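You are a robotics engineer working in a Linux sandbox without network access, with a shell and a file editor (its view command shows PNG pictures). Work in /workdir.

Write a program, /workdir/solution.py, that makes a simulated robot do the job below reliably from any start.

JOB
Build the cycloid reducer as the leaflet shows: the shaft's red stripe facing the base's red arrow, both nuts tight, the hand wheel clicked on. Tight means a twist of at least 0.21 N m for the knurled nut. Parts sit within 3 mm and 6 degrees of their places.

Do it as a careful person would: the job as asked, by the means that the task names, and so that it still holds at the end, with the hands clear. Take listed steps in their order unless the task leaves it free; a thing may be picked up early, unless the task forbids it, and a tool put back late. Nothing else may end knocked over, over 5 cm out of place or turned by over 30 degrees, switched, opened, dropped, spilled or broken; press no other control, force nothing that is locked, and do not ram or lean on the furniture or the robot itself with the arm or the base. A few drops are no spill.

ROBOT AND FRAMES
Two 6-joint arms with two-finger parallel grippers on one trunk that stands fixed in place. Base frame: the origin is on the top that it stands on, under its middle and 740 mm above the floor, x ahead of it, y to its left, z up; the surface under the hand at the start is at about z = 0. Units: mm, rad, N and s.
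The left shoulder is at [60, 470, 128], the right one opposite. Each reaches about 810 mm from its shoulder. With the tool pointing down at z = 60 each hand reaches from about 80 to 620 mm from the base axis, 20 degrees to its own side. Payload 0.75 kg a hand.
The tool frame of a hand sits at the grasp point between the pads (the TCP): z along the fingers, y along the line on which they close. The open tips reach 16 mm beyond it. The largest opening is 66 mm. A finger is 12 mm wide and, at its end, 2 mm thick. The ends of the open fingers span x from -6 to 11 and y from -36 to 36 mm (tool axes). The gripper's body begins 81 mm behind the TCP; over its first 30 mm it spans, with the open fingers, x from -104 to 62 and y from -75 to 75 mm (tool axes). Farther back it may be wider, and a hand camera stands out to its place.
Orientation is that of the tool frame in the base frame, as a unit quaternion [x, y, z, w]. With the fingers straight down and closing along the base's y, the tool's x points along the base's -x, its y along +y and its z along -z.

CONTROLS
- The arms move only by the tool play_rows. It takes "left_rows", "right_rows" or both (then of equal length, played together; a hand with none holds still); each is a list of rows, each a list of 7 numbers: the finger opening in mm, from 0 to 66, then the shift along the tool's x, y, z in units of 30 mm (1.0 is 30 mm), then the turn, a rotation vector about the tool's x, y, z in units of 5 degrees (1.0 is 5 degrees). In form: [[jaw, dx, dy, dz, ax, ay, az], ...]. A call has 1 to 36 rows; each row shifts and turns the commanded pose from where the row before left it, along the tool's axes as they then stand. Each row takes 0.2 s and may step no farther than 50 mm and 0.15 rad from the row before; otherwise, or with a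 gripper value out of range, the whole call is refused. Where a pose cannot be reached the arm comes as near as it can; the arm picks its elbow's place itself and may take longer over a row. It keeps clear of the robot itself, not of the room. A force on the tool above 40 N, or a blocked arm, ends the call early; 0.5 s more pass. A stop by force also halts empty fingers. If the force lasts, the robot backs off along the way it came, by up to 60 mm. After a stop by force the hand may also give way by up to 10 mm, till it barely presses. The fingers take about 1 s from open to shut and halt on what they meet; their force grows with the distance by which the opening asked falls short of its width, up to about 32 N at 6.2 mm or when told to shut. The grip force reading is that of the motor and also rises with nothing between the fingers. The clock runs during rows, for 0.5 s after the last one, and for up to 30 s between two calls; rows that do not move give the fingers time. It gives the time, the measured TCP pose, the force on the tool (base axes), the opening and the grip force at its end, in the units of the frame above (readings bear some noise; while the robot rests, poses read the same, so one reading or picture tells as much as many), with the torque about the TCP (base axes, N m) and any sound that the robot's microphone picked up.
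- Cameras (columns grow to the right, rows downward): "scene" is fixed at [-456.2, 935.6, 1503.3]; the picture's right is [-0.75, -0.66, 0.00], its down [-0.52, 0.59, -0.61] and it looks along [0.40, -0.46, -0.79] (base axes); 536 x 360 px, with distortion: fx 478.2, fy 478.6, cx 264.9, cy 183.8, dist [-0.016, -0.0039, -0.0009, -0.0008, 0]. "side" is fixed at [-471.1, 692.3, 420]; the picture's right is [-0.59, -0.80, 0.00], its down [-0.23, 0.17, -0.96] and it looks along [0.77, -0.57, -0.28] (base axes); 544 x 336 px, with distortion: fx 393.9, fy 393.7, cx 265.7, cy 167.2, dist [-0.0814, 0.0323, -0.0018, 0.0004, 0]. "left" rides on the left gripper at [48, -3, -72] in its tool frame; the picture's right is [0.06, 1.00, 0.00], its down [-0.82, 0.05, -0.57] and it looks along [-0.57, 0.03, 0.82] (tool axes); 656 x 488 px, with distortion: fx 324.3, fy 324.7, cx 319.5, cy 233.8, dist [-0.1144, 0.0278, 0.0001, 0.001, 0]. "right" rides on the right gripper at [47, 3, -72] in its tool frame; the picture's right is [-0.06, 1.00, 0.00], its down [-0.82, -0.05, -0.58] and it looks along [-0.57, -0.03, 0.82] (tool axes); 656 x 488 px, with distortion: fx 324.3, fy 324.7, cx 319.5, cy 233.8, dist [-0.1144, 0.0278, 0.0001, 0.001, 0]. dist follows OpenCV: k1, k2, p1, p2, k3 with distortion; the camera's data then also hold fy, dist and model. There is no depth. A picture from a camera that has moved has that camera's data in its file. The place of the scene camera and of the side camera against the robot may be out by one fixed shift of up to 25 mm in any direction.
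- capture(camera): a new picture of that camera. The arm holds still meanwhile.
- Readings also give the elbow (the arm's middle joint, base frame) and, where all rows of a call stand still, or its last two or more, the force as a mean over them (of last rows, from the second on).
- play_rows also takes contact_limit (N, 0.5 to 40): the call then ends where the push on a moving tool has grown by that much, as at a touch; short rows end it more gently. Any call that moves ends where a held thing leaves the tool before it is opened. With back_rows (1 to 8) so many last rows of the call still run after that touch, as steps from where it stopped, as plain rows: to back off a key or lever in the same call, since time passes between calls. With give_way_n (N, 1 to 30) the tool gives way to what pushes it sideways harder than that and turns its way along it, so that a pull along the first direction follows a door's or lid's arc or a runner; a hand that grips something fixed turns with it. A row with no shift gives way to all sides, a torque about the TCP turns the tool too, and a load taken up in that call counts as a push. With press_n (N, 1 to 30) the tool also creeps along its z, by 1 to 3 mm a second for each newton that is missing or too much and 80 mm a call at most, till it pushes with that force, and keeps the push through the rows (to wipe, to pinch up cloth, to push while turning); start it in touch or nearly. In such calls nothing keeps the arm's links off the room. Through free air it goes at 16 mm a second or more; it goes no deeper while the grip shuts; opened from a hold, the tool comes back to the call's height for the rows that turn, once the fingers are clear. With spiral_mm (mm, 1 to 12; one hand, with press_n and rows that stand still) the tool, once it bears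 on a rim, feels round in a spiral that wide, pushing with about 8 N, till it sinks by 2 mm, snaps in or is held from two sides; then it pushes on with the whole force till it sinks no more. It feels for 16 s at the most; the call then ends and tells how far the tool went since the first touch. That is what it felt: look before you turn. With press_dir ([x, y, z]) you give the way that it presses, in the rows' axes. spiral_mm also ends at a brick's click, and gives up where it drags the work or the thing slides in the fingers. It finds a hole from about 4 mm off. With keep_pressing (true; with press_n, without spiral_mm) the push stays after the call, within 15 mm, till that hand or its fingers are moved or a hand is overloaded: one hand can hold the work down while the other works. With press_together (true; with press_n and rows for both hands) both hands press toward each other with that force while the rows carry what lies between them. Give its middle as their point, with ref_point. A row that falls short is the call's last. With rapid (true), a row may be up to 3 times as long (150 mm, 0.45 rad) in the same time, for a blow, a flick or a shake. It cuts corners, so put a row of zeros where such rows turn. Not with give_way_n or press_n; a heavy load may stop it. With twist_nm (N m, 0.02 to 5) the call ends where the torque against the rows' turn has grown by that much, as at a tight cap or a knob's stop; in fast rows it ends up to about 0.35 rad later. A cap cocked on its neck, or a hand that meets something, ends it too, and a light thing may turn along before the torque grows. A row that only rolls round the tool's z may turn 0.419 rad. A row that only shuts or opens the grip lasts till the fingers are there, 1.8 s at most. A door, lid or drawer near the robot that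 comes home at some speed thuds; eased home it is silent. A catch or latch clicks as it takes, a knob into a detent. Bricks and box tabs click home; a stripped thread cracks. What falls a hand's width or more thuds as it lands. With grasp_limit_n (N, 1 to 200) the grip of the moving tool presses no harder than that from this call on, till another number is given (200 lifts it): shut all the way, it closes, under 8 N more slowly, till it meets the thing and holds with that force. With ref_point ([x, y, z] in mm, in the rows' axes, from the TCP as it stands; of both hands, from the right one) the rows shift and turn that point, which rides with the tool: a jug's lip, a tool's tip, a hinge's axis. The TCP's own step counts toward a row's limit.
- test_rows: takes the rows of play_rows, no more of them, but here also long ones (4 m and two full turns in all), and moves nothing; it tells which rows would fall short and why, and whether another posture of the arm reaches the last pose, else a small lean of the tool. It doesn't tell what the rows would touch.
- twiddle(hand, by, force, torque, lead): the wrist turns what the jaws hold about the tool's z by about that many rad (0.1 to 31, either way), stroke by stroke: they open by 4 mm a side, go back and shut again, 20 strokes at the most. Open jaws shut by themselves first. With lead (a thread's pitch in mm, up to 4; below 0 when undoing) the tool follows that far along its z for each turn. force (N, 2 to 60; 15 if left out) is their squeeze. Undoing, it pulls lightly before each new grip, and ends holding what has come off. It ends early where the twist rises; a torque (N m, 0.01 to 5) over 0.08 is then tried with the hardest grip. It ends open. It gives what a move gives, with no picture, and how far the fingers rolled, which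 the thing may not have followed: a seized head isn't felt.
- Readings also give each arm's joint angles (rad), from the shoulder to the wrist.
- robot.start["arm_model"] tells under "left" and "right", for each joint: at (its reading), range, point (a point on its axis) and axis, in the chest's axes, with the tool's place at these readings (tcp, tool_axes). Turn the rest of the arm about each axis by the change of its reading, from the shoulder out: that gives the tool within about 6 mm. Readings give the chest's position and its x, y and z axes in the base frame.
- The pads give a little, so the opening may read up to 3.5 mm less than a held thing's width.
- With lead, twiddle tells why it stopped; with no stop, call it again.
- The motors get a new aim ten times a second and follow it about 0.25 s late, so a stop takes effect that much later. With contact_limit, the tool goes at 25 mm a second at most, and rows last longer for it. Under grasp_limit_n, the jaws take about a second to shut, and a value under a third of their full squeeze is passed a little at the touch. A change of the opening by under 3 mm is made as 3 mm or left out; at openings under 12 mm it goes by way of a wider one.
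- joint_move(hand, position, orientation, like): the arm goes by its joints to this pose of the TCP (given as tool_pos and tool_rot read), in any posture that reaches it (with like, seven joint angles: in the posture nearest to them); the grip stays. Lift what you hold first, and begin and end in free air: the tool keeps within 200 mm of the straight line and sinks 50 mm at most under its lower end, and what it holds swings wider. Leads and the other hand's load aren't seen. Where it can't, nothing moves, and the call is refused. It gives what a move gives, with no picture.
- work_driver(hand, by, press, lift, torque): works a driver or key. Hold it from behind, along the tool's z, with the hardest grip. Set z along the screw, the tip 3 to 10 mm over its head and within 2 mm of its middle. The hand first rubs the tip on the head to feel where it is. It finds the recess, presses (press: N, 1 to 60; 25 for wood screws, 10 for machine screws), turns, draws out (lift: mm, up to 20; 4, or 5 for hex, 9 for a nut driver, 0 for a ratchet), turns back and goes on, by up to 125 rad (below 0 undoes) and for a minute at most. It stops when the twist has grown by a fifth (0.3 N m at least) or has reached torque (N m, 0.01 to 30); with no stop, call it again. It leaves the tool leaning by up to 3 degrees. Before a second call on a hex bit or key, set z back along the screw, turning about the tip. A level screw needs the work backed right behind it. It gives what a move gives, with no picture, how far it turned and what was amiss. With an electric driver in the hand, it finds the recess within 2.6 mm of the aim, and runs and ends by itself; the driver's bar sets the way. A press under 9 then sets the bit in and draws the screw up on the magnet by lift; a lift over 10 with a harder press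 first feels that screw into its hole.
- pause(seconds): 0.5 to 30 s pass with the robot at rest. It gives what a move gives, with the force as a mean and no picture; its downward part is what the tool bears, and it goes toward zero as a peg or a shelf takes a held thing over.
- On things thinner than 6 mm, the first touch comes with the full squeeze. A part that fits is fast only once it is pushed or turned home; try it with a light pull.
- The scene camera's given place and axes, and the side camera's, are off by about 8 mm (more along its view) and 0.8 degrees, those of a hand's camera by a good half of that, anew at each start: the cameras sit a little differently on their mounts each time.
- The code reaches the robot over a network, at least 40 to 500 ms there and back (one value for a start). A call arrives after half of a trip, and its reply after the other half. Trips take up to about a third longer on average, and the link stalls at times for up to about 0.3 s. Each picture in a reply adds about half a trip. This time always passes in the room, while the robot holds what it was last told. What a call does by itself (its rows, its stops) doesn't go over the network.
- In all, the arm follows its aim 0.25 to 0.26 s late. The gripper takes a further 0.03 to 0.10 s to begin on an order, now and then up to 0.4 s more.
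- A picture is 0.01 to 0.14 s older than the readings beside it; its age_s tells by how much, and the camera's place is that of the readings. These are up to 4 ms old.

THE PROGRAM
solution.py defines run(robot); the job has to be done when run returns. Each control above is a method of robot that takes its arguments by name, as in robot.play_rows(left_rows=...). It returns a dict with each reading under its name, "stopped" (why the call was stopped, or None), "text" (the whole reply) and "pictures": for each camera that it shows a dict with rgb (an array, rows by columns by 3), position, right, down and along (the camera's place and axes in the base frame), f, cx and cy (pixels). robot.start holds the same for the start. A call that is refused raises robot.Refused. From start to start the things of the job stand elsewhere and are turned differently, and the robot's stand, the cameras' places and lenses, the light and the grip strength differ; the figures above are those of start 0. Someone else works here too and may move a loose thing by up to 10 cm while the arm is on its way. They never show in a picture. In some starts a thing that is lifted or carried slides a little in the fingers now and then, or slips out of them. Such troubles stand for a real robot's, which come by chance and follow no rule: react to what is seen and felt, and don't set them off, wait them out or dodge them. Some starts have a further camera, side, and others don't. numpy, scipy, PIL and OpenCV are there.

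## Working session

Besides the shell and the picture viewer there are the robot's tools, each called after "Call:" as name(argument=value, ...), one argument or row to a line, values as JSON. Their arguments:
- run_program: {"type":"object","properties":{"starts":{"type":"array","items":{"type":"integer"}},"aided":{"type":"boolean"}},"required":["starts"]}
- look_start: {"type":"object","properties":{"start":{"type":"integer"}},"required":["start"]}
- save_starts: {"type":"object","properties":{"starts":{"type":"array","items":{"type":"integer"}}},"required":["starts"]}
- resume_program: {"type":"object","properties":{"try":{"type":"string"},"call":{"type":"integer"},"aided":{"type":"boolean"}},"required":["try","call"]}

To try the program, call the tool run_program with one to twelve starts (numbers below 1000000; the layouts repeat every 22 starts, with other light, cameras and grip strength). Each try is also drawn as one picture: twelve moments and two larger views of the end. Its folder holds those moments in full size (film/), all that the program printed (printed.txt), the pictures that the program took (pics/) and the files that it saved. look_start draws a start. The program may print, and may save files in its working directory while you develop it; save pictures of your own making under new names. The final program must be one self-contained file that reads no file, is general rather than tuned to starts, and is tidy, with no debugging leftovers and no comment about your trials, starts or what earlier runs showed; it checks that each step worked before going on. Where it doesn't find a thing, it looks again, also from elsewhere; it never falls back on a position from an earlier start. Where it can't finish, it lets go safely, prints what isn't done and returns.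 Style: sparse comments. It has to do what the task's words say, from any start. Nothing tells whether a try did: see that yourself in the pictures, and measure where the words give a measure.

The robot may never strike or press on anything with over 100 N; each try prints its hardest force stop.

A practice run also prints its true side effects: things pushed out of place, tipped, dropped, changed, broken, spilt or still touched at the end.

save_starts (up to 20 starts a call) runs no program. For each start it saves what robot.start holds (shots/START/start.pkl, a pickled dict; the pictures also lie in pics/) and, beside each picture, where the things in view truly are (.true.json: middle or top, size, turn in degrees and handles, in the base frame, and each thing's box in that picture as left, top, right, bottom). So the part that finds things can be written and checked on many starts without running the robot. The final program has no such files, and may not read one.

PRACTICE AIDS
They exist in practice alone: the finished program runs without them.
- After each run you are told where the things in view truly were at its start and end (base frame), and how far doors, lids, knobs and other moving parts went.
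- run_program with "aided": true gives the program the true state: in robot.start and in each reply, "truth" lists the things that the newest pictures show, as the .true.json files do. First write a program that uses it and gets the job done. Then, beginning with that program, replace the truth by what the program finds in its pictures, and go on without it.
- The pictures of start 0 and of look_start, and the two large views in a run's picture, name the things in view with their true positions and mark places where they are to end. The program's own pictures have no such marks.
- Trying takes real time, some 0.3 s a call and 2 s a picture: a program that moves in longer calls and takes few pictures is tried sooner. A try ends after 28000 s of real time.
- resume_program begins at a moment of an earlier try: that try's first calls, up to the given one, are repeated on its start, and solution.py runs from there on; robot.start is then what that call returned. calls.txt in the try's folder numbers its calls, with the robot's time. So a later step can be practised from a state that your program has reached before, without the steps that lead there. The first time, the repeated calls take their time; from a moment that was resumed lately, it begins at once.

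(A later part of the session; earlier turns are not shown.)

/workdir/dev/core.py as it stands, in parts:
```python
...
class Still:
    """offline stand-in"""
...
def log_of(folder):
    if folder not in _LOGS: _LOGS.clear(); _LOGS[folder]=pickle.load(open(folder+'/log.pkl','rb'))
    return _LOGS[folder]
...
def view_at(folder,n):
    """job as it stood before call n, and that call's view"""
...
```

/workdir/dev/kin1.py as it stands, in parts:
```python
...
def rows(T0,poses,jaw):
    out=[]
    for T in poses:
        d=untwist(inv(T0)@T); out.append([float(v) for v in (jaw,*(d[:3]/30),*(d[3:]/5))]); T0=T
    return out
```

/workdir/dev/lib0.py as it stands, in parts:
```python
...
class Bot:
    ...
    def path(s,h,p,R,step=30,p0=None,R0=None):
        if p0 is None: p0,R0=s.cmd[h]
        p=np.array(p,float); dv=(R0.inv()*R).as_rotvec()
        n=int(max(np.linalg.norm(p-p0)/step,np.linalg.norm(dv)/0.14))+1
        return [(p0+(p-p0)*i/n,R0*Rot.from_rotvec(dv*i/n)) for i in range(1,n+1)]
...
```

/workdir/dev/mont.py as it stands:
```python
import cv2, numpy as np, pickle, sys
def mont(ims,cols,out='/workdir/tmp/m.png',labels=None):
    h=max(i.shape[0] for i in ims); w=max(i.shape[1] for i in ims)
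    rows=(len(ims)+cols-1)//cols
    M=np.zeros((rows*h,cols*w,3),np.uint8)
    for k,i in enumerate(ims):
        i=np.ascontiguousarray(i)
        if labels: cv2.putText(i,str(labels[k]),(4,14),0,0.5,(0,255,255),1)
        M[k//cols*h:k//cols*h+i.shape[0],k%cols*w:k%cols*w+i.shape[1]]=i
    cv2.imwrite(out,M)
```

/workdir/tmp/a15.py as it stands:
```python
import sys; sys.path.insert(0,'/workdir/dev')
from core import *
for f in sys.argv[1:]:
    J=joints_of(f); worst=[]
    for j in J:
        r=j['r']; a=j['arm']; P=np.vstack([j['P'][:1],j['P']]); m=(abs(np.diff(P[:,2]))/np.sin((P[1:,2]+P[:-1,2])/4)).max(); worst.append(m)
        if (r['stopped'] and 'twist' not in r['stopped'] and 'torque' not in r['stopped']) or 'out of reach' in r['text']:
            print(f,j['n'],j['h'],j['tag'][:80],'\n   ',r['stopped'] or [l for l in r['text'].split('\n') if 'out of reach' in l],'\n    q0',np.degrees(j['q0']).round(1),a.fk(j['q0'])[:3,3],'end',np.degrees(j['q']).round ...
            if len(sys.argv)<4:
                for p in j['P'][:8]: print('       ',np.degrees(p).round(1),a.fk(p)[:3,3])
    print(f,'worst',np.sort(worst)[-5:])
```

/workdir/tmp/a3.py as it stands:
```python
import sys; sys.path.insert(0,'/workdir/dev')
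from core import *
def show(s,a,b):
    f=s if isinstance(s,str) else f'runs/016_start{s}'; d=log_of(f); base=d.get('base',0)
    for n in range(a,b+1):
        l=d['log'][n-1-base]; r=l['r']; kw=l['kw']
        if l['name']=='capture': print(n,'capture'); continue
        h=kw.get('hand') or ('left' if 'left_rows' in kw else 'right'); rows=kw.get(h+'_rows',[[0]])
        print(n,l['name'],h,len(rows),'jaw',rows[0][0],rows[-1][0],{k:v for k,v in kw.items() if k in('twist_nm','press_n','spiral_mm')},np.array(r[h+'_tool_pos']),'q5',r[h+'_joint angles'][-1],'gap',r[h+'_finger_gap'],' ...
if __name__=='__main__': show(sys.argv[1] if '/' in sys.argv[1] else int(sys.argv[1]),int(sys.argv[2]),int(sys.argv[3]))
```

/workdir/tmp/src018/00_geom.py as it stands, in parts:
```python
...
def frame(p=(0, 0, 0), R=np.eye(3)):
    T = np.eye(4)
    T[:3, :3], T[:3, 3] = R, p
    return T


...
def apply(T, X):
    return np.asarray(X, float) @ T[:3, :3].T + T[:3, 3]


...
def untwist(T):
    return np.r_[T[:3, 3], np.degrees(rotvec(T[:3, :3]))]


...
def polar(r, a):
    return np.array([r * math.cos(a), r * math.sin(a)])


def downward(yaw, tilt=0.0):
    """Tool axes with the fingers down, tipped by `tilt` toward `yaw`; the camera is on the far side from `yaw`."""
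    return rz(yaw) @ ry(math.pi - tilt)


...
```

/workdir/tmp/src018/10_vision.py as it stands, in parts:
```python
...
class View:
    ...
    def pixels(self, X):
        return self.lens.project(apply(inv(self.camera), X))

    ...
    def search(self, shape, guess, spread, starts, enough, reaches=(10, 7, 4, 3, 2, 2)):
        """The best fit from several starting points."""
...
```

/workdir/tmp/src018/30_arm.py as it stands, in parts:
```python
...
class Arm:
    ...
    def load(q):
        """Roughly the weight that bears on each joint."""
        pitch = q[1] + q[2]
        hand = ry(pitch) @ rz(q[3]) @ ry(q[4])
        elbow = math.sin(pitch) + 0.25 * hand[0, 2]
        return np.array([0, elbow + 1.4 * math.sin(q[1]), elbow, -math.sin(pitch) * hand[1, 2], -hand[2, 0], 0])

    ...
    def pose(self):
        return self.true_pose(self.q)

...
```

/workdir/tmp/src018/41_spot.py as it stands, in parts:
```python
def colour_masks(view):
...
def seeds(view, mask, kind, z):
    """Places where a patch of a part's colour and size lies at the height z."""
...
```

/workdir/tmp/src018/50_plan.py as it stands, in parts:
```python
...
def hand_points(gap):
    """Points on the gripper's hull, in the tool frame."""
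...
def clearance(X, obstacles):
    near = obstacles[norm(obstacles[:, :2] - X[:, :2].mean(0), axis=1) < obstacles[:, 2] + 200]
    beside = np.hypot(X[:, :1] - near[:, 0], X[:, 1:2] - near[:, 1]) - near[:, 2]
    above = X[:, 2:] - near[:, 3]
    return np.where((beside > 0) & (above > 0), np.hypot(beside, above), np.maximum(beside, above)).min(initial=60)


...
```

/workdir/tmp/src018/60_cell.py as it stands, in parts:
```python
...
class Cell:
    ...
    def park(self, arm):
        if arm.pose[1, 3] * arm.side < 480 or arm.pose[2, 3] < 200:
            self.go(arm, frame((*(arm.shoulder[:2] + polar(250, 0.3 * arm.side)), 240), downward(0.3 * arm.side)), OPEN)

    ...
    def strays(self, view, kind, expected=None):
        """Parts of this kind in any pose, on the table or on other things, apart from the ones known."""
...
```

```bash
cd /workdir; grep -E "^\[(19[89]|20[0-9])\]" runs/018_start141/notes.txt | cut -c1-700; python tmp/a15.py runs/018_start141 runs/018_start149 runs/018_start135 runs/018_start142 | cut -c1-420
```

```text
[198]   held [ 0.19 -0.04  0.25  0.02 -1.52  0.  ] 0.79 39
[198]   base [-0.15  0.07  0.17 -0.11  0.05 -0.13] 0.55 413
[198]   foot [ 0.05  0.2  41.14] [-0.6, -0.1, -1.4]
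[200]   held [ 0.18  0.09 -0.01  0.04 -1.6   0.  ] 0.97 32
[200]   base [ 0.13 -0.23 -0.22 -0.28 -0.16  0.2 ] 0.56 334
[200]   foot [ 0.37  0.63 32.73] [-5.8, 6.1, -1.6]
[202] == state 202
[202] relay 21.26 1000.0 [160. -20.]
[204] STOP time_s: 465.2 | left_force: [-0.4, 1.4, -1.6] | left_wrist_torque: [0.01, 0.25, -0.02] | right_force: [1.1, 2.9, 7.5] | right_wrist_torque: [-0.33, 0.07, 0.0] | right hand out of reach, approached as far as the arm can: row 25 (row 25: the arm would meet the robot's body; short by 9.0 mm and 0.0 rad) | right joints allow a turn about the tool's z of: [2.967, -2.967]
[204] TROUBLE the right arm was stopped on its way: out of reach
[204] == state 204
[204] relay 31.07 1000.0 [160. -20.]
[206] STOP time_s: 471.0 | left_force: [0.2, 0.3, -0.2] | left_wrist_torque: [0.03, 0.18, -0.02] | right_force: [0.1, 2.2, 6.4] | right_wrist_torque: [-0.31, 0.2, -0.05] | right hand out of reach, approached as far as the arm can: row 14 (row 14: the arm would meet the robot's body; short by 15.0 mm and 0.0 rad) | right joints allow a turn about the tool's z of: [2.793, -3.142]
[206] TROUBLE the right arm was stopped on its way: out of reach
[206] == state 206
[206] relay 51.26 1000.0 [160. -20.]
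[208] STOP time_s: 477.1 | left_force: [0.3, 1.4, -0.9] | left_wrist_torque: [0.03, 0.11, -0.03] | right_force: [0.6, 2.3, 6.5] | right_wrist_torque: [-0.33, 0.12, -0.05] | right hand out of reach, approached as far as the arm can: row 15 (row 15: the arm would meet the robot's body; short by 16.0 mm and 0.0 rad) | right joints allow a turn about the tool's z of: [2.967, -2.967]
[208] TROUBLE the right arm was stopped on its way: out of reach
[208] == state 208
[208] relay 61.07 1000.0 [160. -20.]
runs/018_start141 159 right   BLOCKED at 49.5 
    stopped in row 3 (right hand): it sank and bears again, or is held from two sides; the commanded pose is now the measured one 
    q0 [65.2 55.1 42.3  0.  71.6 -0. ] [306.2  62.7  68.8] end [65.3 55.6 44.3 -0.4 68.6 -0. ] [306.4  63.8  53.2] [5.3, 11.7, 4.2] m 0.0 rows 3
runs/018_start141 204 right relay 21.26 1000.0 [160. -20.] 
    ["right hand out of reach, approached as far as the arm can: row 25 (row 25: the arm would meet the robot's body; short by 9.0 mm and 0.0 rad)"] 
    q0 [-16.1  -9.1  97.6   0.   90.5   0.7] [ 305.2 -540.4  238.6] end [ 87.8   2.3 124.3  -2.1  92.4  -2.2] [  72.1 -342.4   99.7] [1.1, 2.9, 7.5] m 0.03 rows 30
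runs/018_start141 206 right relay 31.07 1000.0 [160. -20.] 
    ["right hand out of reach, approached as far as the arm can: row 14 (row 14: the arm would meet the robot's body; short by 15.0 mm and 0.0 rad)"] 
    q0 [ 87.9   2.4 124.3  -2.1  92.2  -2.1] [  72.2 -342.3   99.2] end [ 71.4   2.2 125.3   6.6  90.9   8.9] [  78.7 -342.8   95.8] [0.1, 2.2, 6.4] m 0.04 rows 18
runs/018_start141 208 right relay 51.26 1000.0 [160. -20.] 
    ["right hand out of reach, approached as far as the arm can: row 15 (row 15: the arm would meet the robot's body; short by 16.0 mm and 0.0 rad)"] 
    q0 [ 71.4   2.2 125.4   6.6  90.9   9. ] [  78.5 -343.2   95.5] end [ 88.1   3.  124.1  -2.1  91.9  -2. ] [  71.7 -340.4   97.6] [0.6, 2.3, 6.5] m 0.06 rows 19
runs/018_start141 210 right relay 61.07 1000.0 [160. -20.] 
    ["right hand out of reach, approached as far as the arm can: row 15 (row 15: the arm would meet the robot's body; short by 13.0 mm and 0.0 rad)"] 
    q0 [ 88.1   3.  124.2  -2.1  91.8  -1.8] [  71.7 -340.7   97.2] end [ 71.6   2.8 125.1   6.7  90.5   8.9] [  78.7 -340.5   93.9] [-0.6, 2.6, 6.5] m 0.04 rows 19
runs/018_start141 worst [0.26 0.26 0.26 0.27 0.28]
runs/018_start149 192 right relay 16.37 1000.0 [160. -60.] 
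    ["right hand out of reach, approached as far as the arm can: row 16 (row 16: the arm would meet the robot's body; short by 7.0 mm and 0.0 rad)"] 
    q0 [61.7 38.6 70.   1.6 83.  -0.1] [261.4 -84.5  75.8] end [ 88.5  -5.3 127.2   0.6  88.1  -3.2] [  61.2 -343.6  101. ] [1.3, 1.4, 7.5] m 0.21 rows 21
runs/018_start149 194 right relay 17.36 1000.0 [160. -60.] 
    ["right hand out of reach, approached as far as the arm can: row 3 (row 3: the arm would meet the robot's body; short by 6.0 mm and 0.07 rad)"] 
    q0 [ 88.7  -5.1 127.3   0.5  88.   -3. ] [  60.9 -344.   100.1] end [ 91.9  -1.4 126.7  -1.   88.4  -4.4] [  59.2 -343.7   94.3] [1.4, -11.7, -3.1] m 0.04 rows 10
runs/018_start149 380 right   BLOCKED at 88 
    stopped in row 3 (right hand): it sank and bears again, or is held from two sides; the commanded pose is now the measured one 
    q0 [ 55.6  25.8  83.3   1.2  71.8 -31.7] [ 289.8 -126.7  105.8] end [ 55.7  27.1  84.7   1.4  68.9 -31.5] [ 290.3 -124.4   89.5] [-1.1, -1.3, -1.8] m 0.0 rows 3
runs/018_start149 worst [0.26 0.26 0.26 0.27 0.3 ]
runs/018_start135 143 right   HIGH 
    stopped in row 3 (right hand): it sank and bears again, or is held from two sides; the commanded pose is now the measured one 
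    q0 [ 74.7  56.8  41.4  -2.3  84.7 136.9] [211.3  51.2  53.4] end [ 74.7  56.1  44.3  -1.9  81.  136.7] [210.1  52.8  44.6] [4.3, 14.7, 4.5] m 0.0 rows 3
runs/018_start135 211 left   move [ 45. -10.] 5.97 
    ["left hand out of reach, approached as far as the arm can: row 2 (row 2: the arm would meet the robot's body; short by 7.0 mm and 0.0 rad)"] 
    q0 [ -98.6   18.7  101.3   -7.7   49.6 -139.9] [-19.1  83.   72.6] end [ -98.4   19.8  101.9   -8.4   47.8 -139.1] [-19.4  81.3  63.2] [-1.8, -1.2, 6.6] m 0.02 rows 6
runs/018_start135 214 left     settle [ 0.73 -0.49] -0.69 [-0.08 -0.08 -0.14] 
    ["left hand out of reach, approached as far as the arm can: row 1 (row 1: the arm would meet the robot's body; short by 15.0 mm and 0.017 rad)"] 
    q0 [ -98.    21.6  103.3   -8.3   45.1 -138.4] [-15.2  82.7  44.9] end [ -98.    21.6  103.4   -8.3   45.1 -138.4] [-15.1  83.1  44.9] [-0.4, 1.1, -3.4] m 0.01 rows 6
runs/018_start135 worst [0.27 0.27 0.28 0.31 0.35]
runs/018_start142 152 right   BLOCKED at 49.5 
    stopped in row 3 (right hand): it sank and bears again, or is held from two sides; the commanded pose is now the measured one 
    q0 [ 63.9  51.1  49.9   3.   69.1 -27.1] [300.7  43.6  66.5] end [ 63.9  50.7  52.2   3.3  66.2 -27.4] [300.1  44.   59.4] [-0.4, 1.1, 1.0] m 0.0 rows 3
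runs/018_start142 188 right   BLOCKED at 49.5 
    stopped in row 3 (right hand): it sank and bears again, or is held from two sides; the commanded pose is now the measured one 
    q0 [ 61.8  58.4  35.9   3.1  76.1 151.2] [331.1  57.4  68.7] end [ 61.8  59.   36.1   3.3  75.  151.3] [332.1  60.   62.7] [-1.4, -1.6, -0.7] m 0.0 rows 3
runs/018_start142 245 left   BLOCKED at 49.5 
    stopped in row 3 (left hand): it sank and bears again, or is held from two sides; the commanded pose is now the measured one 
    q0 [-53.6  57.5  40.4   0.3 104.6   1.6] [345.4  85.6  66.6] end [-53.6  58.1  42.3   0.4 101.7   1.8] [345.9  85.   50.7] [2.5, -3.8, 1.5] m 0.0 rows 3
runs/018_start142 398 right   BLOCKED at 88 
    stopped in row 3 (right hand): the force on the tool passed its limit at 40 N (the readings are from after the stop); the commanded pose is now the measured one 
    q0 [  63.    55.    34.3   -0.2   93.1 -146.5] [307.   12.7 107.2] end [  62.9   55.5   34.9   -0.2   92.1 -144.7] [308.3  13.4  99.4] [10.8, 21.8, 10.3] m 0.0 rows 3
runs/018_start142 worst [0.26 0.28 0.28 0.3  0.31]
```

```bash
cd /workdir; grep -E "^\[(19[0-9]|20[0-9])\]" runs/018_start149/notes.txt | cut -c1-200; python tmp/a3.py runs/018_start149 191 204 | cut -c1-200; echo; grep -E "^\[(20[5-9]|21[0-9]|22[0-9])\]" runs/018_start135/notes.txt | cut -c1-200;  python tmp/a3.py runs/018_start135 208 226 | cut -c1-200; ls tmp | head -100
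```

```text
[191] == state 191
[191] relay 16.37 1000.0 [160. -60.]
[192] STOP time_s: 420.7 | left_force: [-0.4, -0.6, -0.1] | left_wrist_torque: [0.01, 0.01, -0.01] | right_force: [1.3, 1.4, 7.5] | right_wrist_torque: [-0.41, 0.01, -0.04] | right hand out of reach, 
[192] TROUBLE the right arm was stopped on its way: out of reach
[192] == state 192
[192] relay 17.36 1000.0 [160. -60.]
[194] STOP time_s: 424.6 | left_force: [0.5, 0.4, -0.1] | left_wrist_torque: [-0.02, 0.01, 0.0] | right_force: [1.4, -11.7, -3.1] | right_wrist_torque: [0.48, 0.03, -0.09] | right hand out of reach, a
[194] TROUBLE the right arm was stopped on its way: out of reach
[194] == state 194
[194] relay 17.37 1000.0 [160. -60.]
[196] pick roller right off [-0.4   1.39] merit 0.71 lean 0.0 z 0.12
[196]   move [ 75. -40.] 14.11
[197]     settle [-0.65  3.95] 1.54 [-0.34  0.11  0.18]
[198]     settle [-0.62  3.72] 1.55 [-0.42  0.1   0.37]
[200]     settle [-0.05  2.2 ] 1.09 [-0.31  0.2   0.32]
[201]     settle [-0.25  1.87] 0.99 [-0.36  0.02  0.05]
[202]     settle [-0.6   1.42] 1.01 [-0.53 -0.06  0.26]
[204]   miss [-1.06  1.63 -1.94  0.24 -0.02 -0.3 ] gap 12.6 force 33.1
[206]   held [ 0.09  0.05 -0.54 -0.26  0.11  0.  ] 0.97 36
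[208]   set down [-0.23  6.47  5.55  1.08 -0.15  0.21] [-1.0, -6.7, 3.0]
191 play_rows right 6 jaw 21.0 21.0 {} [261.4 -84.5  75.8] q5 -0.002 gap 20.8 gf 0.0 F [2.8, 5.3, -0.9] T [-0.18, 0.21, 0.0]  
192 play_rows right 21 jaw 21.0 66.0 {} [  61.2 -343.6  101. ] q5 -0.054 gap 65.8 gf 0.1 F [1.3, 1.4, 7.5] T [-0.41, 0.01, -0.04]  
193 joint_move right 1 jaw 0 0 {} [  60.9 -344.   100.1] q5 -0.054 gap 65.8 gf 0.0 F [1.1, -3.1, -5.6] T [0.48, 0.07, -0.03]  
194 play_rows right 10 jaw 66.0 66.0 {} [  59.2 -343.7   94.3] q5 -0.077 gap 65.8 gf 0.0 F [1.4, -11.7, -3.1] T [0.48, 0.03, -0.09]  
195 play_rows right 10 jaw 66.0 66.0 {} [  60.8 -335.2   66.4] q5 0.038 gap 65.8 gf 0.1 F [0.1, 3.1, 0.0] T [0.05, 0.1, -0.09]  
196 capture
197 play_rows right 6 jaw 28.0 28.0 {} [  60.5 -333.8   42.4] q5 0.04 gap 27.8 gf 0.1 F [-1.3, -1.2, -3.9] T [0.46, -0.13, -0.07]  
198 play_rows right 4 jaw 28.0 28.0 {} [  60.5 -334.    42.4] q5 0.038 gap 27.8 gf 0.0 F [1.5, 3.4, -1.7] T [0.09, -0.06, -0.02]  
199 play_rows right 4 jaw 28.0 28.0 {} [  60.4 -335.7   42.1] q5 0.038 gap 27.8 gf 0.0 F [0.0, -1.5, -1.3] T [0.11, 0.06, -0.07]  
200 play_rows right 6 jaw 28.0 28.0 {} [  61.1 -335.7   23. ] q5 0.03 gap 27.8 gf 0.1 F [0.0, -4.5, -2.2] T [0.26, 0.02, 0.0]  
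201 play_rows right 4 jaw 28.0 28.0 {} [  60.9 -336.1   22.9] q5 0.035 gap 27.8 gf 0.0 F [0.6, -4.1, -4.6] T [0.47, -0.08, 0.0]  
202 play_rows right 4 jaw 28.0 28.0 {} [  60.5 -336.5   22.9] q5 0.037 gap 27.8 gf 0.0 F [0.7, -6.2, -4.5] T [0.49, -0.12, 0.04]  
203 play_rows right 4 jaw 28.0 28.0 {} [  60.5 -336.4   22.4] q5 0.03 gap 27.8 gf 0.1 F [-0.6, -4.5, -4.4] T [0.45, -0.16, 0.04]  
204 play_rows right 1 jaw 0.0 0.0 {} [  60.  -336.5   22.7] q5 0.035 gap 12.6 gf 33.1 F [-0.1, -7.5, -1.3] T [0.46, -0.08, 0.01]  

[206] == state 206
[210] pick bush left off [ 0.59 -1.48] merit 0.95 lean 0.0 z -0.4
[210]   move [ 45. -10.] 5.97
[211]     settle [-2.89  2.14] 17.51 [ 2.13 -0.02 -0.19]
[213]     settle [ 0.73 -0.49] -0.69 [-0.08 -0.08 -0.14]
[214] TROUBLE the fingers were stopped on their way to the bush
[214] == state 214
[217] pick bush left off [ 1.22 -0.09] merit 0.9 lean 0.0 z -0.25
[217]   move [135. -20.] 9.35
[218]     settle [ 1.05 -1.51] 9.93 [-0.41 -0.54 -0.17]
[219]     settle [ 0.45 -0.45] 8.94 [-0.3  -0.44  0.01]
[221]     settle [ 1.93 -1.2 ] 7.08 [-0.33 -0.63 -0.04]
[222]     settle [ 1.6  -0.87] 5.65 [-0.22 -0.42 -0.02]
[223]     settle [ 1.31 -0.73] 5.23 [-0.11 -0.33 -0.12]
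[225]   miss [ 2.5   1.56 -2.92 -0.39  0.42 -0.09] gap 27.0 force 24.8
[228]   held [-0.11 -0.11  0.45  0.07 -0.06  0.  ] 0.9 29
[228]   base [ 2.19 -0.42  0.23 -0.01 -0.6   0.04] 0.68 453
[228]   foot [ -1.72   3.14 122.95] [-2.6, 11.3, -7.2]
[229]     settle [-0.73 -0.78] 1.85 [-0.28  0.5  -0.18]
208 play_rows right 7 jaw 66.0 66.0 {} [ 291.3 -549.3  239.5] q5 0.007 gap 66.0 gf 0.1 F [1.7, -0.6, -0.1] T [0.02, -0.01, -0.01]  
209 play_rows left 27 jaw 66.0 66.0 {} [-19.1  83.   72.6] q5 2.44 gap 65.8 gf 0.2 F [-1.8, -4.3, -1.7] T [-0.13, 0.06, 0.1]  
210 capture
211 play_rows left 6 jaw 42.0 42.0 {} [-19.4  81.3  63.2] q5 2.428 gap 41.8 gf 0.0 F [-1.8, -1.2, 6.6] T [0.31, -0.11, -0.08]  
212 joint_move left 1 jaw 0 0 {} [-18.9  81.   63. ] q5 2.428 gap 41.8 gf 0.0 F [-1.3, -1.7, -1.4] T [-0.06, 0.08, 0.07]  
213 play_rows left 4 jaw 42.0 42.0 {} [-15.2  82.7  44.9] q5 2.416 gap 41.8 gf 0.1 F [-0.6, -0.1, -3.8] T [-0.28, 0.06, 0.05]  
214 play_rows left 6 jaw 42.0 42.0 {} [-15.1  83.1  44.9] q5 2.416 gap 41.8 gf 0.0 F [-0.4, 1.1, -3.4] T [-0.26, 0.05, 0.04]  
215 play_rows left 36 jaw 42.0 66.0 {} [-45.6 229.7  88.5] q5 -0.136 gap 65.8 gf 0.0 F [5.6, 5.2, -0.2] T [-0.14, 0.22, -0.03]  
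216 play_rows left 23 jaw 66.0 66.0 {} [-28.5  85.6  76.9] q5 -1.717 gap 65.8 gf 0.0 F [0.8, 4.0, -4.1] T [0.05, -0.14, 0.04]  
217 capture
218 play_rows left 6 jaw 42.0 42.0 {} [-28.9  83.6  54.8] q5 -1.672 gap 41.8 gf 0.0 F [0.8, 0.3, -2.1] T [-0.22, 0.07, -0.13]  
219 play_rows left 4 jaw 42.0 42.0 {} [-29.4  84.8  53.8] q5 -1.677 gap 41.8 gf 0.2 F [-1.7, -0.6, -2.0] T [0.25, -0.25, 0.09]  
220 play_rows left 4 jaw 42.0 42.0 {} [-29.   83.3  53. ] q5 -1.676 gap 41.8 gf 0.0 F [2.0, -0.2, -2.6] T [-0.21, 0.23, -0.08]  
221 play_rows left 7 jaw 42.0 42.0 {} [-28.1  84.3  32.7] q5 -1.637 gap 41.8 gf 0.0 F [0.5, -1.3, -2.8] T [-0.06, -0.08, -0.06]  
222 play_rows left 4 jaw 42.0 42.0 {} [-28.2  84.9  31.3] q5 -1.641 gap 41.8 gf 0.1 F [0.4, -0.2, -3.5] T [-0.01, 0.07, 0.03]  
223 play_rows left 4 jaw 42.0 42.0 {} [-28.4  85.1  30.9] q5 -1.644 gap 41.8 gf 0.0 F [0.8, -0.2, -2.4] T [0.11, 0.01, 0.06]  
224 play_rows left 4 jaw 42.0 42.0 {} [-29.   85.3  29.1] q5 -1.644 gap 41.8 gf 0.0 F [-0.7, -2.3, -4.6] T [0.02, 0.06, 0.03]  
225 play_rows left 1 jaw 0.0 0.0 {} [-29.3  85.   29.3] q5 -1.646 gap 27.0 gf 24.8 F [-1.7, -4.9, 0.8] T [0.02, 0.09, 0.0]  
226 play_rows left 36 jaw 0.0 0.0 {} [226.5  55.8 148.6] q5 -0.806 gap 27.0 gf 25.0 F [-5.6, 17.6, -5.0] T [-0.31, 0.07, -0.02]  
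__pycache__
a.py
a1.py
a10.py
a11.py
a12.py
a13.py
a14.py
a15.py
a16.py
a2.py
a3.py
a4.py
a5.py
a6.py
a7.py
a8.py
a9.py
all.py
b.py
basefits.pkl
basefits2.pkl
c.py
cal9.pkl
cover.py
d.py
d0.txt
d1.txt
d2.txt
dbg10.py
dbg8.py
driver.py
drops.py
dry.txt
e.py
e1.py
e2.py
e3.py
e4.py
e5.py
ev.py
f.py
fr.pkl
fr.py
fr2.py
fr3.py
g.py
h.py
i.py
j.py
k.py
l.py
m.png
m2.png
mounts.pkl
n.py
o.py
o1.txt
o2.txt
o8.txt
p.py
rep.py
route8.p
sight44.pkl
sight49.pkl
sight52.pkl
sight57.pkl
sight61.pkl
sight65.pkl
sol_build.py
src013
src015
src016
src017
src018
surv
v.png
v0.png
v1.png
```

View /workdir/runs/018_start141/film.png

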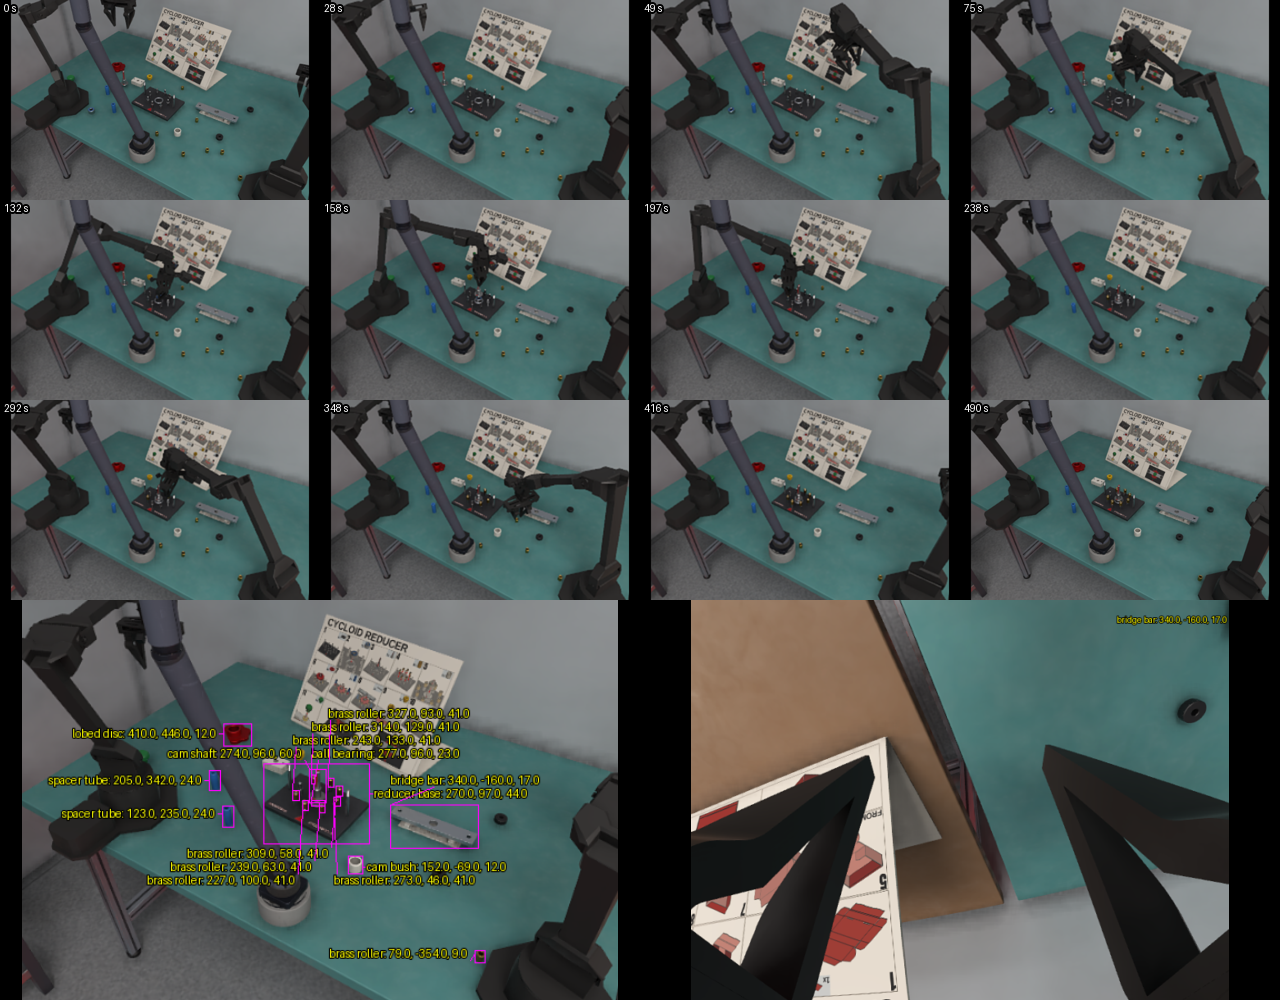

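```bash
cd /workdir; cat > tmp/guard.py <<'E'
import os; os.environ['OMP_NUM_THREADS']=os.environ['OPENBLAS_NUM_THREADS']='1'
import sys; sys.path.insert(0,'/workdir/dev')
from core import *
def run(robot):
    job=Job(robot); out=[]
    def probe(arm,poses,gap):
        T=arm.fk(arm.aim); rows=[]
        for P in poses:
            d=untwist(inv(T)@P); rows.append([float(v) for v in (gap,*d[:3]/30,*d[3:]/5)]); T=P
        return robot.test_rows(**{arm.name+'_rows':rows})['text']
    arm=job.arms[1]; n=0
    for roll in (0,90,170,-90):
        w=math.radians(75)
        job.go(arm,frame((*(arm.shoulder[:2]+polar(280,w)),200),downward(w)@rz(math.radians(roll))),OPEN)
        for gap,tilt,z in itertools.product((28,66) if roll==0 else (66,),(0,-15,-30,-40,-50),(20,45,70,95,120,150,200)):
            R=downward(w,math.radians(tilt))@rz(math.radians(roll)); rs=np.r_[260,np.arange(225,55,-5)]
            t=probe(arm,[frame((*(arm.shoulder[:2]+polar(r,w)),z),R) for r in rs],gap); out.append(('foot',roll,gap,tilt,z,rs,t))
            if n<3: print(t); n+=1
    job.park(arm); arm=job.arms[0]
    for a,yaw in itertools.product((100,45),(0,90,170,-90)):
        a=math.radians(a); y=a+math.pi+math.radians(yaw)
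        job.go(arm,frame((*polar(230,a),200),downward(y)),OPEN)
        for gap,tilt,z in itertools.product((42,),(0,20,-20),(20,45,70,95,130,180)):
            R=downward(y,math.radians(tilt)); rs=np.r_[230,np.arange(205,35,-5)]
            out.append(('pole',round(math.degrees(a)),yaw,gap,tilt,z,rs,probe(arm,[frame((*polar(r,a),z),R) for r in rs],gap)))
    pickle.dump(out,open('guard.pkl','wb'))
E
cp tmp/guard.py solution.py
```

```text
(no output)
```

Call:
run_program(
  starts=[141],
  aided=true,
)

```text
start 141: the program ran to its end; ended at 104 s after 337 calls; force stops 0; side effects: none; picture: runs/019_start141/film.png
truly, at the start (base frame, mm): reducer base middle [270.0, 97.0, 44.0], turned -94.0 degrees; ball bearing middle [68.0, 319.0, 9.0], turned -166.0 degrees; cam shaft middle [300.0, 312.0, 44.0], turned -71.0 degrees; brass roller middle [167.0, 174.0, 9.0], turned 4.0 degrees; brass roller middle [259.0, -105.0, 9.0], turned 144.0 degrees; brass roller middle [103.0, -1.0, 9.0], turned 149.0 degrees; brass roller middle [426.0, 52.0, 9.0], turned 162.0 degrees; brass roller middle [79.0, -354.0, 9.0], turned -173.0 degrees; brass roller middle [68.0, -139.0, 9.0], turned 172.0 degrees; brass roller middle [153.0, -260.0, 9.0], turned 77.0 degrees; brass roller middle [132.0, -208.0, 9.0], turned -108.0 degrees; cam bush middle [152.0, -69.0, 12.0], turned 166.0 degrees; lobed disc middle [410.0, 446.0, 12.0], turned -179.0 degrees; spacer tube middle [123.0, 235.0, 24.0], turned 49.0 degrees; spacer tube middle [205.0, 342.0, 24.0], turned -156.0 degrees; bridge bar middle [340.0, -160.0, 17.0], turned -90.0 degrees
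truly, at the end (base frame, mm): reducer base middle [270.0, 97.0, 44.0], turned -94.0 degrees; ball bearing middle [68.0, 319.0, 9.0], turned -166.0 degrees; cam shaft middle [300.0, 312.0, 44.0], turned -71.0 degrees; brass roller middle [167.0, 174.0, 9.0], turned 4.0 degrees; brass roller middle [259.0, -105.0, 9.0], turned 144.0 degrees; brass roller middle [103.0, -1.0, 9.0], turned 149.0 degrees; brass roller middle [426.0, 52.0, 9.0], turned 162.0 degrees; brass roller middle [79.0, -354.0, 9.0], turned -173.0 degrees; brass roller middle [68.0, -139.0, 9.0], turned 172.0 degrees; brass roller middle [153.0, -260.0, 9.0], turned 77.0 degrees; brass roller middle [132.0, -208.0, 9.0], turned -108.0 degrees; cam bush middle [152.0, -69.0, 12.0], turned 166.0 degrees; lobed disc middle [410.0, 446.0, 12.0], turned -179.0 degrees; spacer tube middle [123.0, 235.0, 24.0], turned 49.0 degrees; spacer tube middle [205.0, 342.0, 24.0], turned -156.0 degrees; bridge bar middle [340.0, -160.0, 17.0], turned -90.0 degrees
right hand would fall short: row 21, 22, 23, 24, 25, 26, 27, 28, 29, 30, 31, 32, 33, 34, 35 (row 21: the arm would meet the robot's body; short by 4.0 mm and 0.0 rad; no clear posture reaches the last pose from here)
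right hand would fall short: row 23, 24, 25, 26, 27, 28, 29, 30, 31, 32, 33, 34, 35 (row 23: the arm would meet the robot's body; short by 8.0 mm and 0.0 rad; no clear posture reaches the last pose from here)
right hand would fall short: row 24, 25, 26, 27, 28, 29, 30, 31, 32, 33, 34, 35 (row 24: the arm would meet the robot's body; short by 5.0 mm and 0.0 rad; no clear posture reaches the last pose from here)
```

```bash
cd /workdir; cat > tmp/a17.py <<'E'
import sys,os; sys.path.insert(0,'/workdir/dev')
from core import *
out=pickle.load(open('runs/019_start141/guard.pkl','rb')); tab={}
start=pickle.load(open('/workdir/shots/9/start.pkl','rb')); job=Job(Still(start)); sh=job.arms[1].shoulder
D=[]
for o in out:
    *key,z,rs,t=o; m=re.search(r'\(row (\d+): ([^;]*); short by ([\d.]+)',t)
    if not m: v='  -  '
    else:
        r=rs[int(m[1])-1]; body='body' in m[2]
        if key[0]=='foot':
            w=math.radians(75); T=frame((*(sh[:2]+polar(r+2.5,w)),z),downward(w,math.radians(key[3]))@rz(math.radians(key[1])))
        else:
            a=math.radians(key[1]); T=frame((*polar(r+2.5,a),z),downward(a+math.pi+math.radians(key[2]),math.radians(key[4])))
        c=clearance(apply(T,hand_points(key[-2])),job.fixed)
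        v=f'{r:3d}{"" if body else "*"}({c:3.0f})'
        if body and r<225: D.append((key[0],T,key[-2]))
    tab.setdefault(tuple(key),[]).append(v)
for k,v in tab.items(): print(f'{str(k):32s}',*v)
pickle.dump(D,open('tmp/guardD.pkl','wb')); print(sh)
E
python tmp/a17.py
```

```text
('foot', 0, 28, 0)               130(-31) 120(-37) 115(-42) 110(-37)  65(-65)   -     -  
('foot', 0, 28, -15)             115(-28) 115(-24) 115(-24) 115(-23)  65(-47)   -     -  
('foot', 0, 28, -30)             110(-13) 115( -4) 115( -4) 115( -4)  65(-44)   -     -  
('foot', 0, 28, -40)             105(-10) 120(  4) 120(  4) 115( -0)  65(-46)   -     -  
('foot', 0, 28, -50)             105(-11) 120(  4) 120(  4) 115( -1)  60(-51)   -     -  
('foot', 0, 66, 0)               130(-31) 120(-37) 115(-42) 110(-37)  65(-65)   -     -  
('foot', 0, 66, -15)             115(-28) 115(-24) 115(-24) 115(-23)  65(-47)   -     -  
('foot', 0, 66, -30)             110(-13) 115( -4) 115( -4) 115( -4)  65(-36)   -     -  
('foot', 0, 66, -40)             105( -6) 120(  9) 120(  9) 115(  4)  65(-37)   -     -  
('foot', 0, 66, -50)             105( -6) 120(  8) 120(  8) 115(  3)  60(-42)   -     -  
('foot', 90, 66, 0)              160(-16) 160(-12) 150(-22) 135(-30)  95(-49)  60(-69)   -  
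('foot', 90, 66, -15)            145( -7) 145( -3) 140( -8) 135(-11)  90(-46)   -     -  
('foot', 90, 66, -30)            135( -2) 135( -2) 135( -2) 100(-33)  75(-58)   -     -  
('foot', 90, 66, -40)            130( -6) 135( -1) 135( -1)  95(-37)  80(-52)  60(-45)   -  
('foot', 90, 66, -50)            130( -4) 130( -4) 130( -4)  90(-39)  90(-39)  60(-42)   -  
('foot', 170, 66, 0)             155(-46) 130(-64) 120(-51) 110(-58)  65(-68)   -     -  
('foot', 170, 66, -15)           120(-56) 120(-41) 115(-34) 115(-34)  70(-61)   -     -  
('foot', 170, 66, -30)           110(-36) 115(-23) 115( -7) 115( -4)  65(-51)   -     -  
('foot', 170, 66, -40)           110(-14) 115( -9) 115(  4) 115(  4)  65(-38)   -     -  
('foot', 170, 66, -50)           105( -6) 120(  8) 120(  8) 115(  3)  60(-43)   -     -  
('foot', -90, 66, 0)             160(-16) 160(-12) 150(-22) 135(-30)  95(-49)  60(-69)   -  
('foot', -90, 66, -15)           145( -7) 145( -3) 140( -8) 135(-11)  90(-46)   -     -  
('foot', -90, 66, -30)           135( -2) 135( -2) 135( -2)  95(-38)  75(-58)   -     -  
('foot', -90, 66, -40)           135( -1) 135( -1) 135( -1)  95(-37)  80(-52)  60(-45)   -  
('foot', -90, 66, -50)           135(  1) 135(  1) 130( -4)  90(-39)  90(-39)  60(-42)   -  
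('pole', 100, 0, 42, 0)          130( -5) 130( -5) 130( -5) 120(-15)  55(-23)  50(-22)
('pole', 100, 0, 42, 20)          85(-16)  85(-16)  80(-20)  70(-22)   -     -  
('pole', 100, 0, 42, -20)        175(  3) 165( -7) 165( -7) 165( -7) 160(-11)  85(-20)
('pole', 100, 90, 42, 0)         100( -6)  90(-16)  90(-16)  90(-16)  80(-25)  75(-24)
('pole', 100, 90, 42, 20)        100( -9)  95(-13)  95(-13)  95(-13)  95(-13)  95(-13)
('pole', 100, 90, 42, -20)       100( -1)  90( -8)  80( -0)  75(  3)  65(  4)  50( -2)
('pole', 100, 170, 42, 0)         80(-17)  75(-14)  80( -9)  75(-13)  40(-18)  45(-17)
('pole', 100, 170, 42, 20)       115(-12) 105(-16) 105(-16) 105(-16) 100(-16)  70(-20)
('pole', 100, 170, 42, -20)       55(-10)  60( -5)  40(-16)   -     -     -  
('pole', 100, -90, 42, 0)        100( -6)  95(-11)  95(-11)  95(-11)  80(-25)  70(-27)
('pole', 100, -90, 42, 20)       100( -1)  90( -8)  80( -0)  75(  3)  65( -3)  50(-18)
('pole', 100, -90, 42, -20)      100( -9)  90(-16)  95(-13)  95(-13)  95(-13) 100( -9)
('pole', 45, 0, 42, 0)           120( -1) 115( -6) 105(  1)  95( -9)  85(-18)   -  
('pole', 45, 0, 42, 20)           70( -8)  60(-10)  55(-15)  45(-22)   -     -  
('pole', 45, 0, 42, -20)         175(  7) 155( -6) 150(  8) 145(  3) 135( -6) 115(-22)
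('pole', 45, 90, 42, 0)          100(  4)  90( -2)  80(  5)  70( -5)  60(-14)  45(-20)
('pole', 45, 90, 42, 20)         100(  4)  90( -1)  80(  4)  75(  0)  65( -9)  55(-18)
('pole', 45, 90, 42, -20)        100(  4)  90( -1)  80(  4)  70(  2)  50( -6)   -  
('pole', 45, 170, 42, 0)          85(-16)  70( -8)  60(-12)  55( -4)  40(-19)   -  
('pole', 45, 170, 42, 20)        115(-12) 105(-12)  95( -9)  85( -9)  80( -5)  60(-21)
('pole', 45, 170, 42, -20)        50(-11)  60( -2)   -     -     -     -  
('pole', 45, -90, 42, 0)         100(  4)  90( -2)  80(  5)  70( -5)  60(-14)  45(-20)
('pole', 45, -90, 42, 20)        100(  4)  90( -1)  80(  4)  70(  3)  50( -6)   -  
('pole', 45, -90, 42, -20)       100(  4)  90( -1)  80(  4)  70( -5)  65( -9)  55(-18)
[  60.3 -470.   128. ]
```

```bash
cd /workdir; cat > tmp/a18.py <<'E'
import sys,os; sys.path.insert(0,'/workdir/dev')
from core import *
def caps(f): return [i+1 for i,l in enumerate(log_of(f)['log']) if l['name']=='capture']
f='runs/018_start152'; at=(441,-90); kind=BEARING; ims=[]
for n in [c for c in caps(f) if c>=43][:5]+[101,103,106]:
    job,v=view_at(f,n); job.loose=[p for p in job.loose if p.kind is not kind]; M=colour_masks(v)
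    sd=seeds(v,M[kind.colour],kind,kind.middle); S=job.strays(v,kind)
    print(n,'seeds',[s.round() for s in sd if norm(s-at)<60],'stray',[(x.at.round(),round(x.pose[2,3]),round(x.lean),round(x.merit,2)) for x in S],flush=True)
    im=cv2.resize((255*(v.rgb[:,:,::-1]/255.)**0.7).astype(np.uint8),None,fx=3,fy=3,interpolation=cv2.INTER_CUBIC)
    m=cv2.resize(np.dstack([M['blue'],M['table'],M['grey']]).astype(np.uint8)*255,None,fx=3,fy=3,interpolation=cv2.INTER_NEAREST)
    uv=v.pixels(np.array([[*at,15.]]))[0]; h=50; x,y=np.clip(uv,h,(656-h,488-h)).astype(int)
    ims.append(np.vstack([cv2.resize(i[3*(y-h):3*(y+h),3*(x-h):3*(x+h)],(200,200)) for i in (im,m)]))
cv2.imwrite('tmp/v0.png',np.hstack(ims))
E
python tmp/a18.py
```

```text
45 seeds [] stray []
47 seeds [] stray []
49 seeds [] stray []
52 seeds [array([435., -86.])] stray []
55 seeds [] stray []
101 seeds [array([434., -84.])] stray []
103 seeds [array([437., -91.])] stray [(array([435., -95.]), 12, 85, np.float64(0.48))]
106 seeds [] stray []
```

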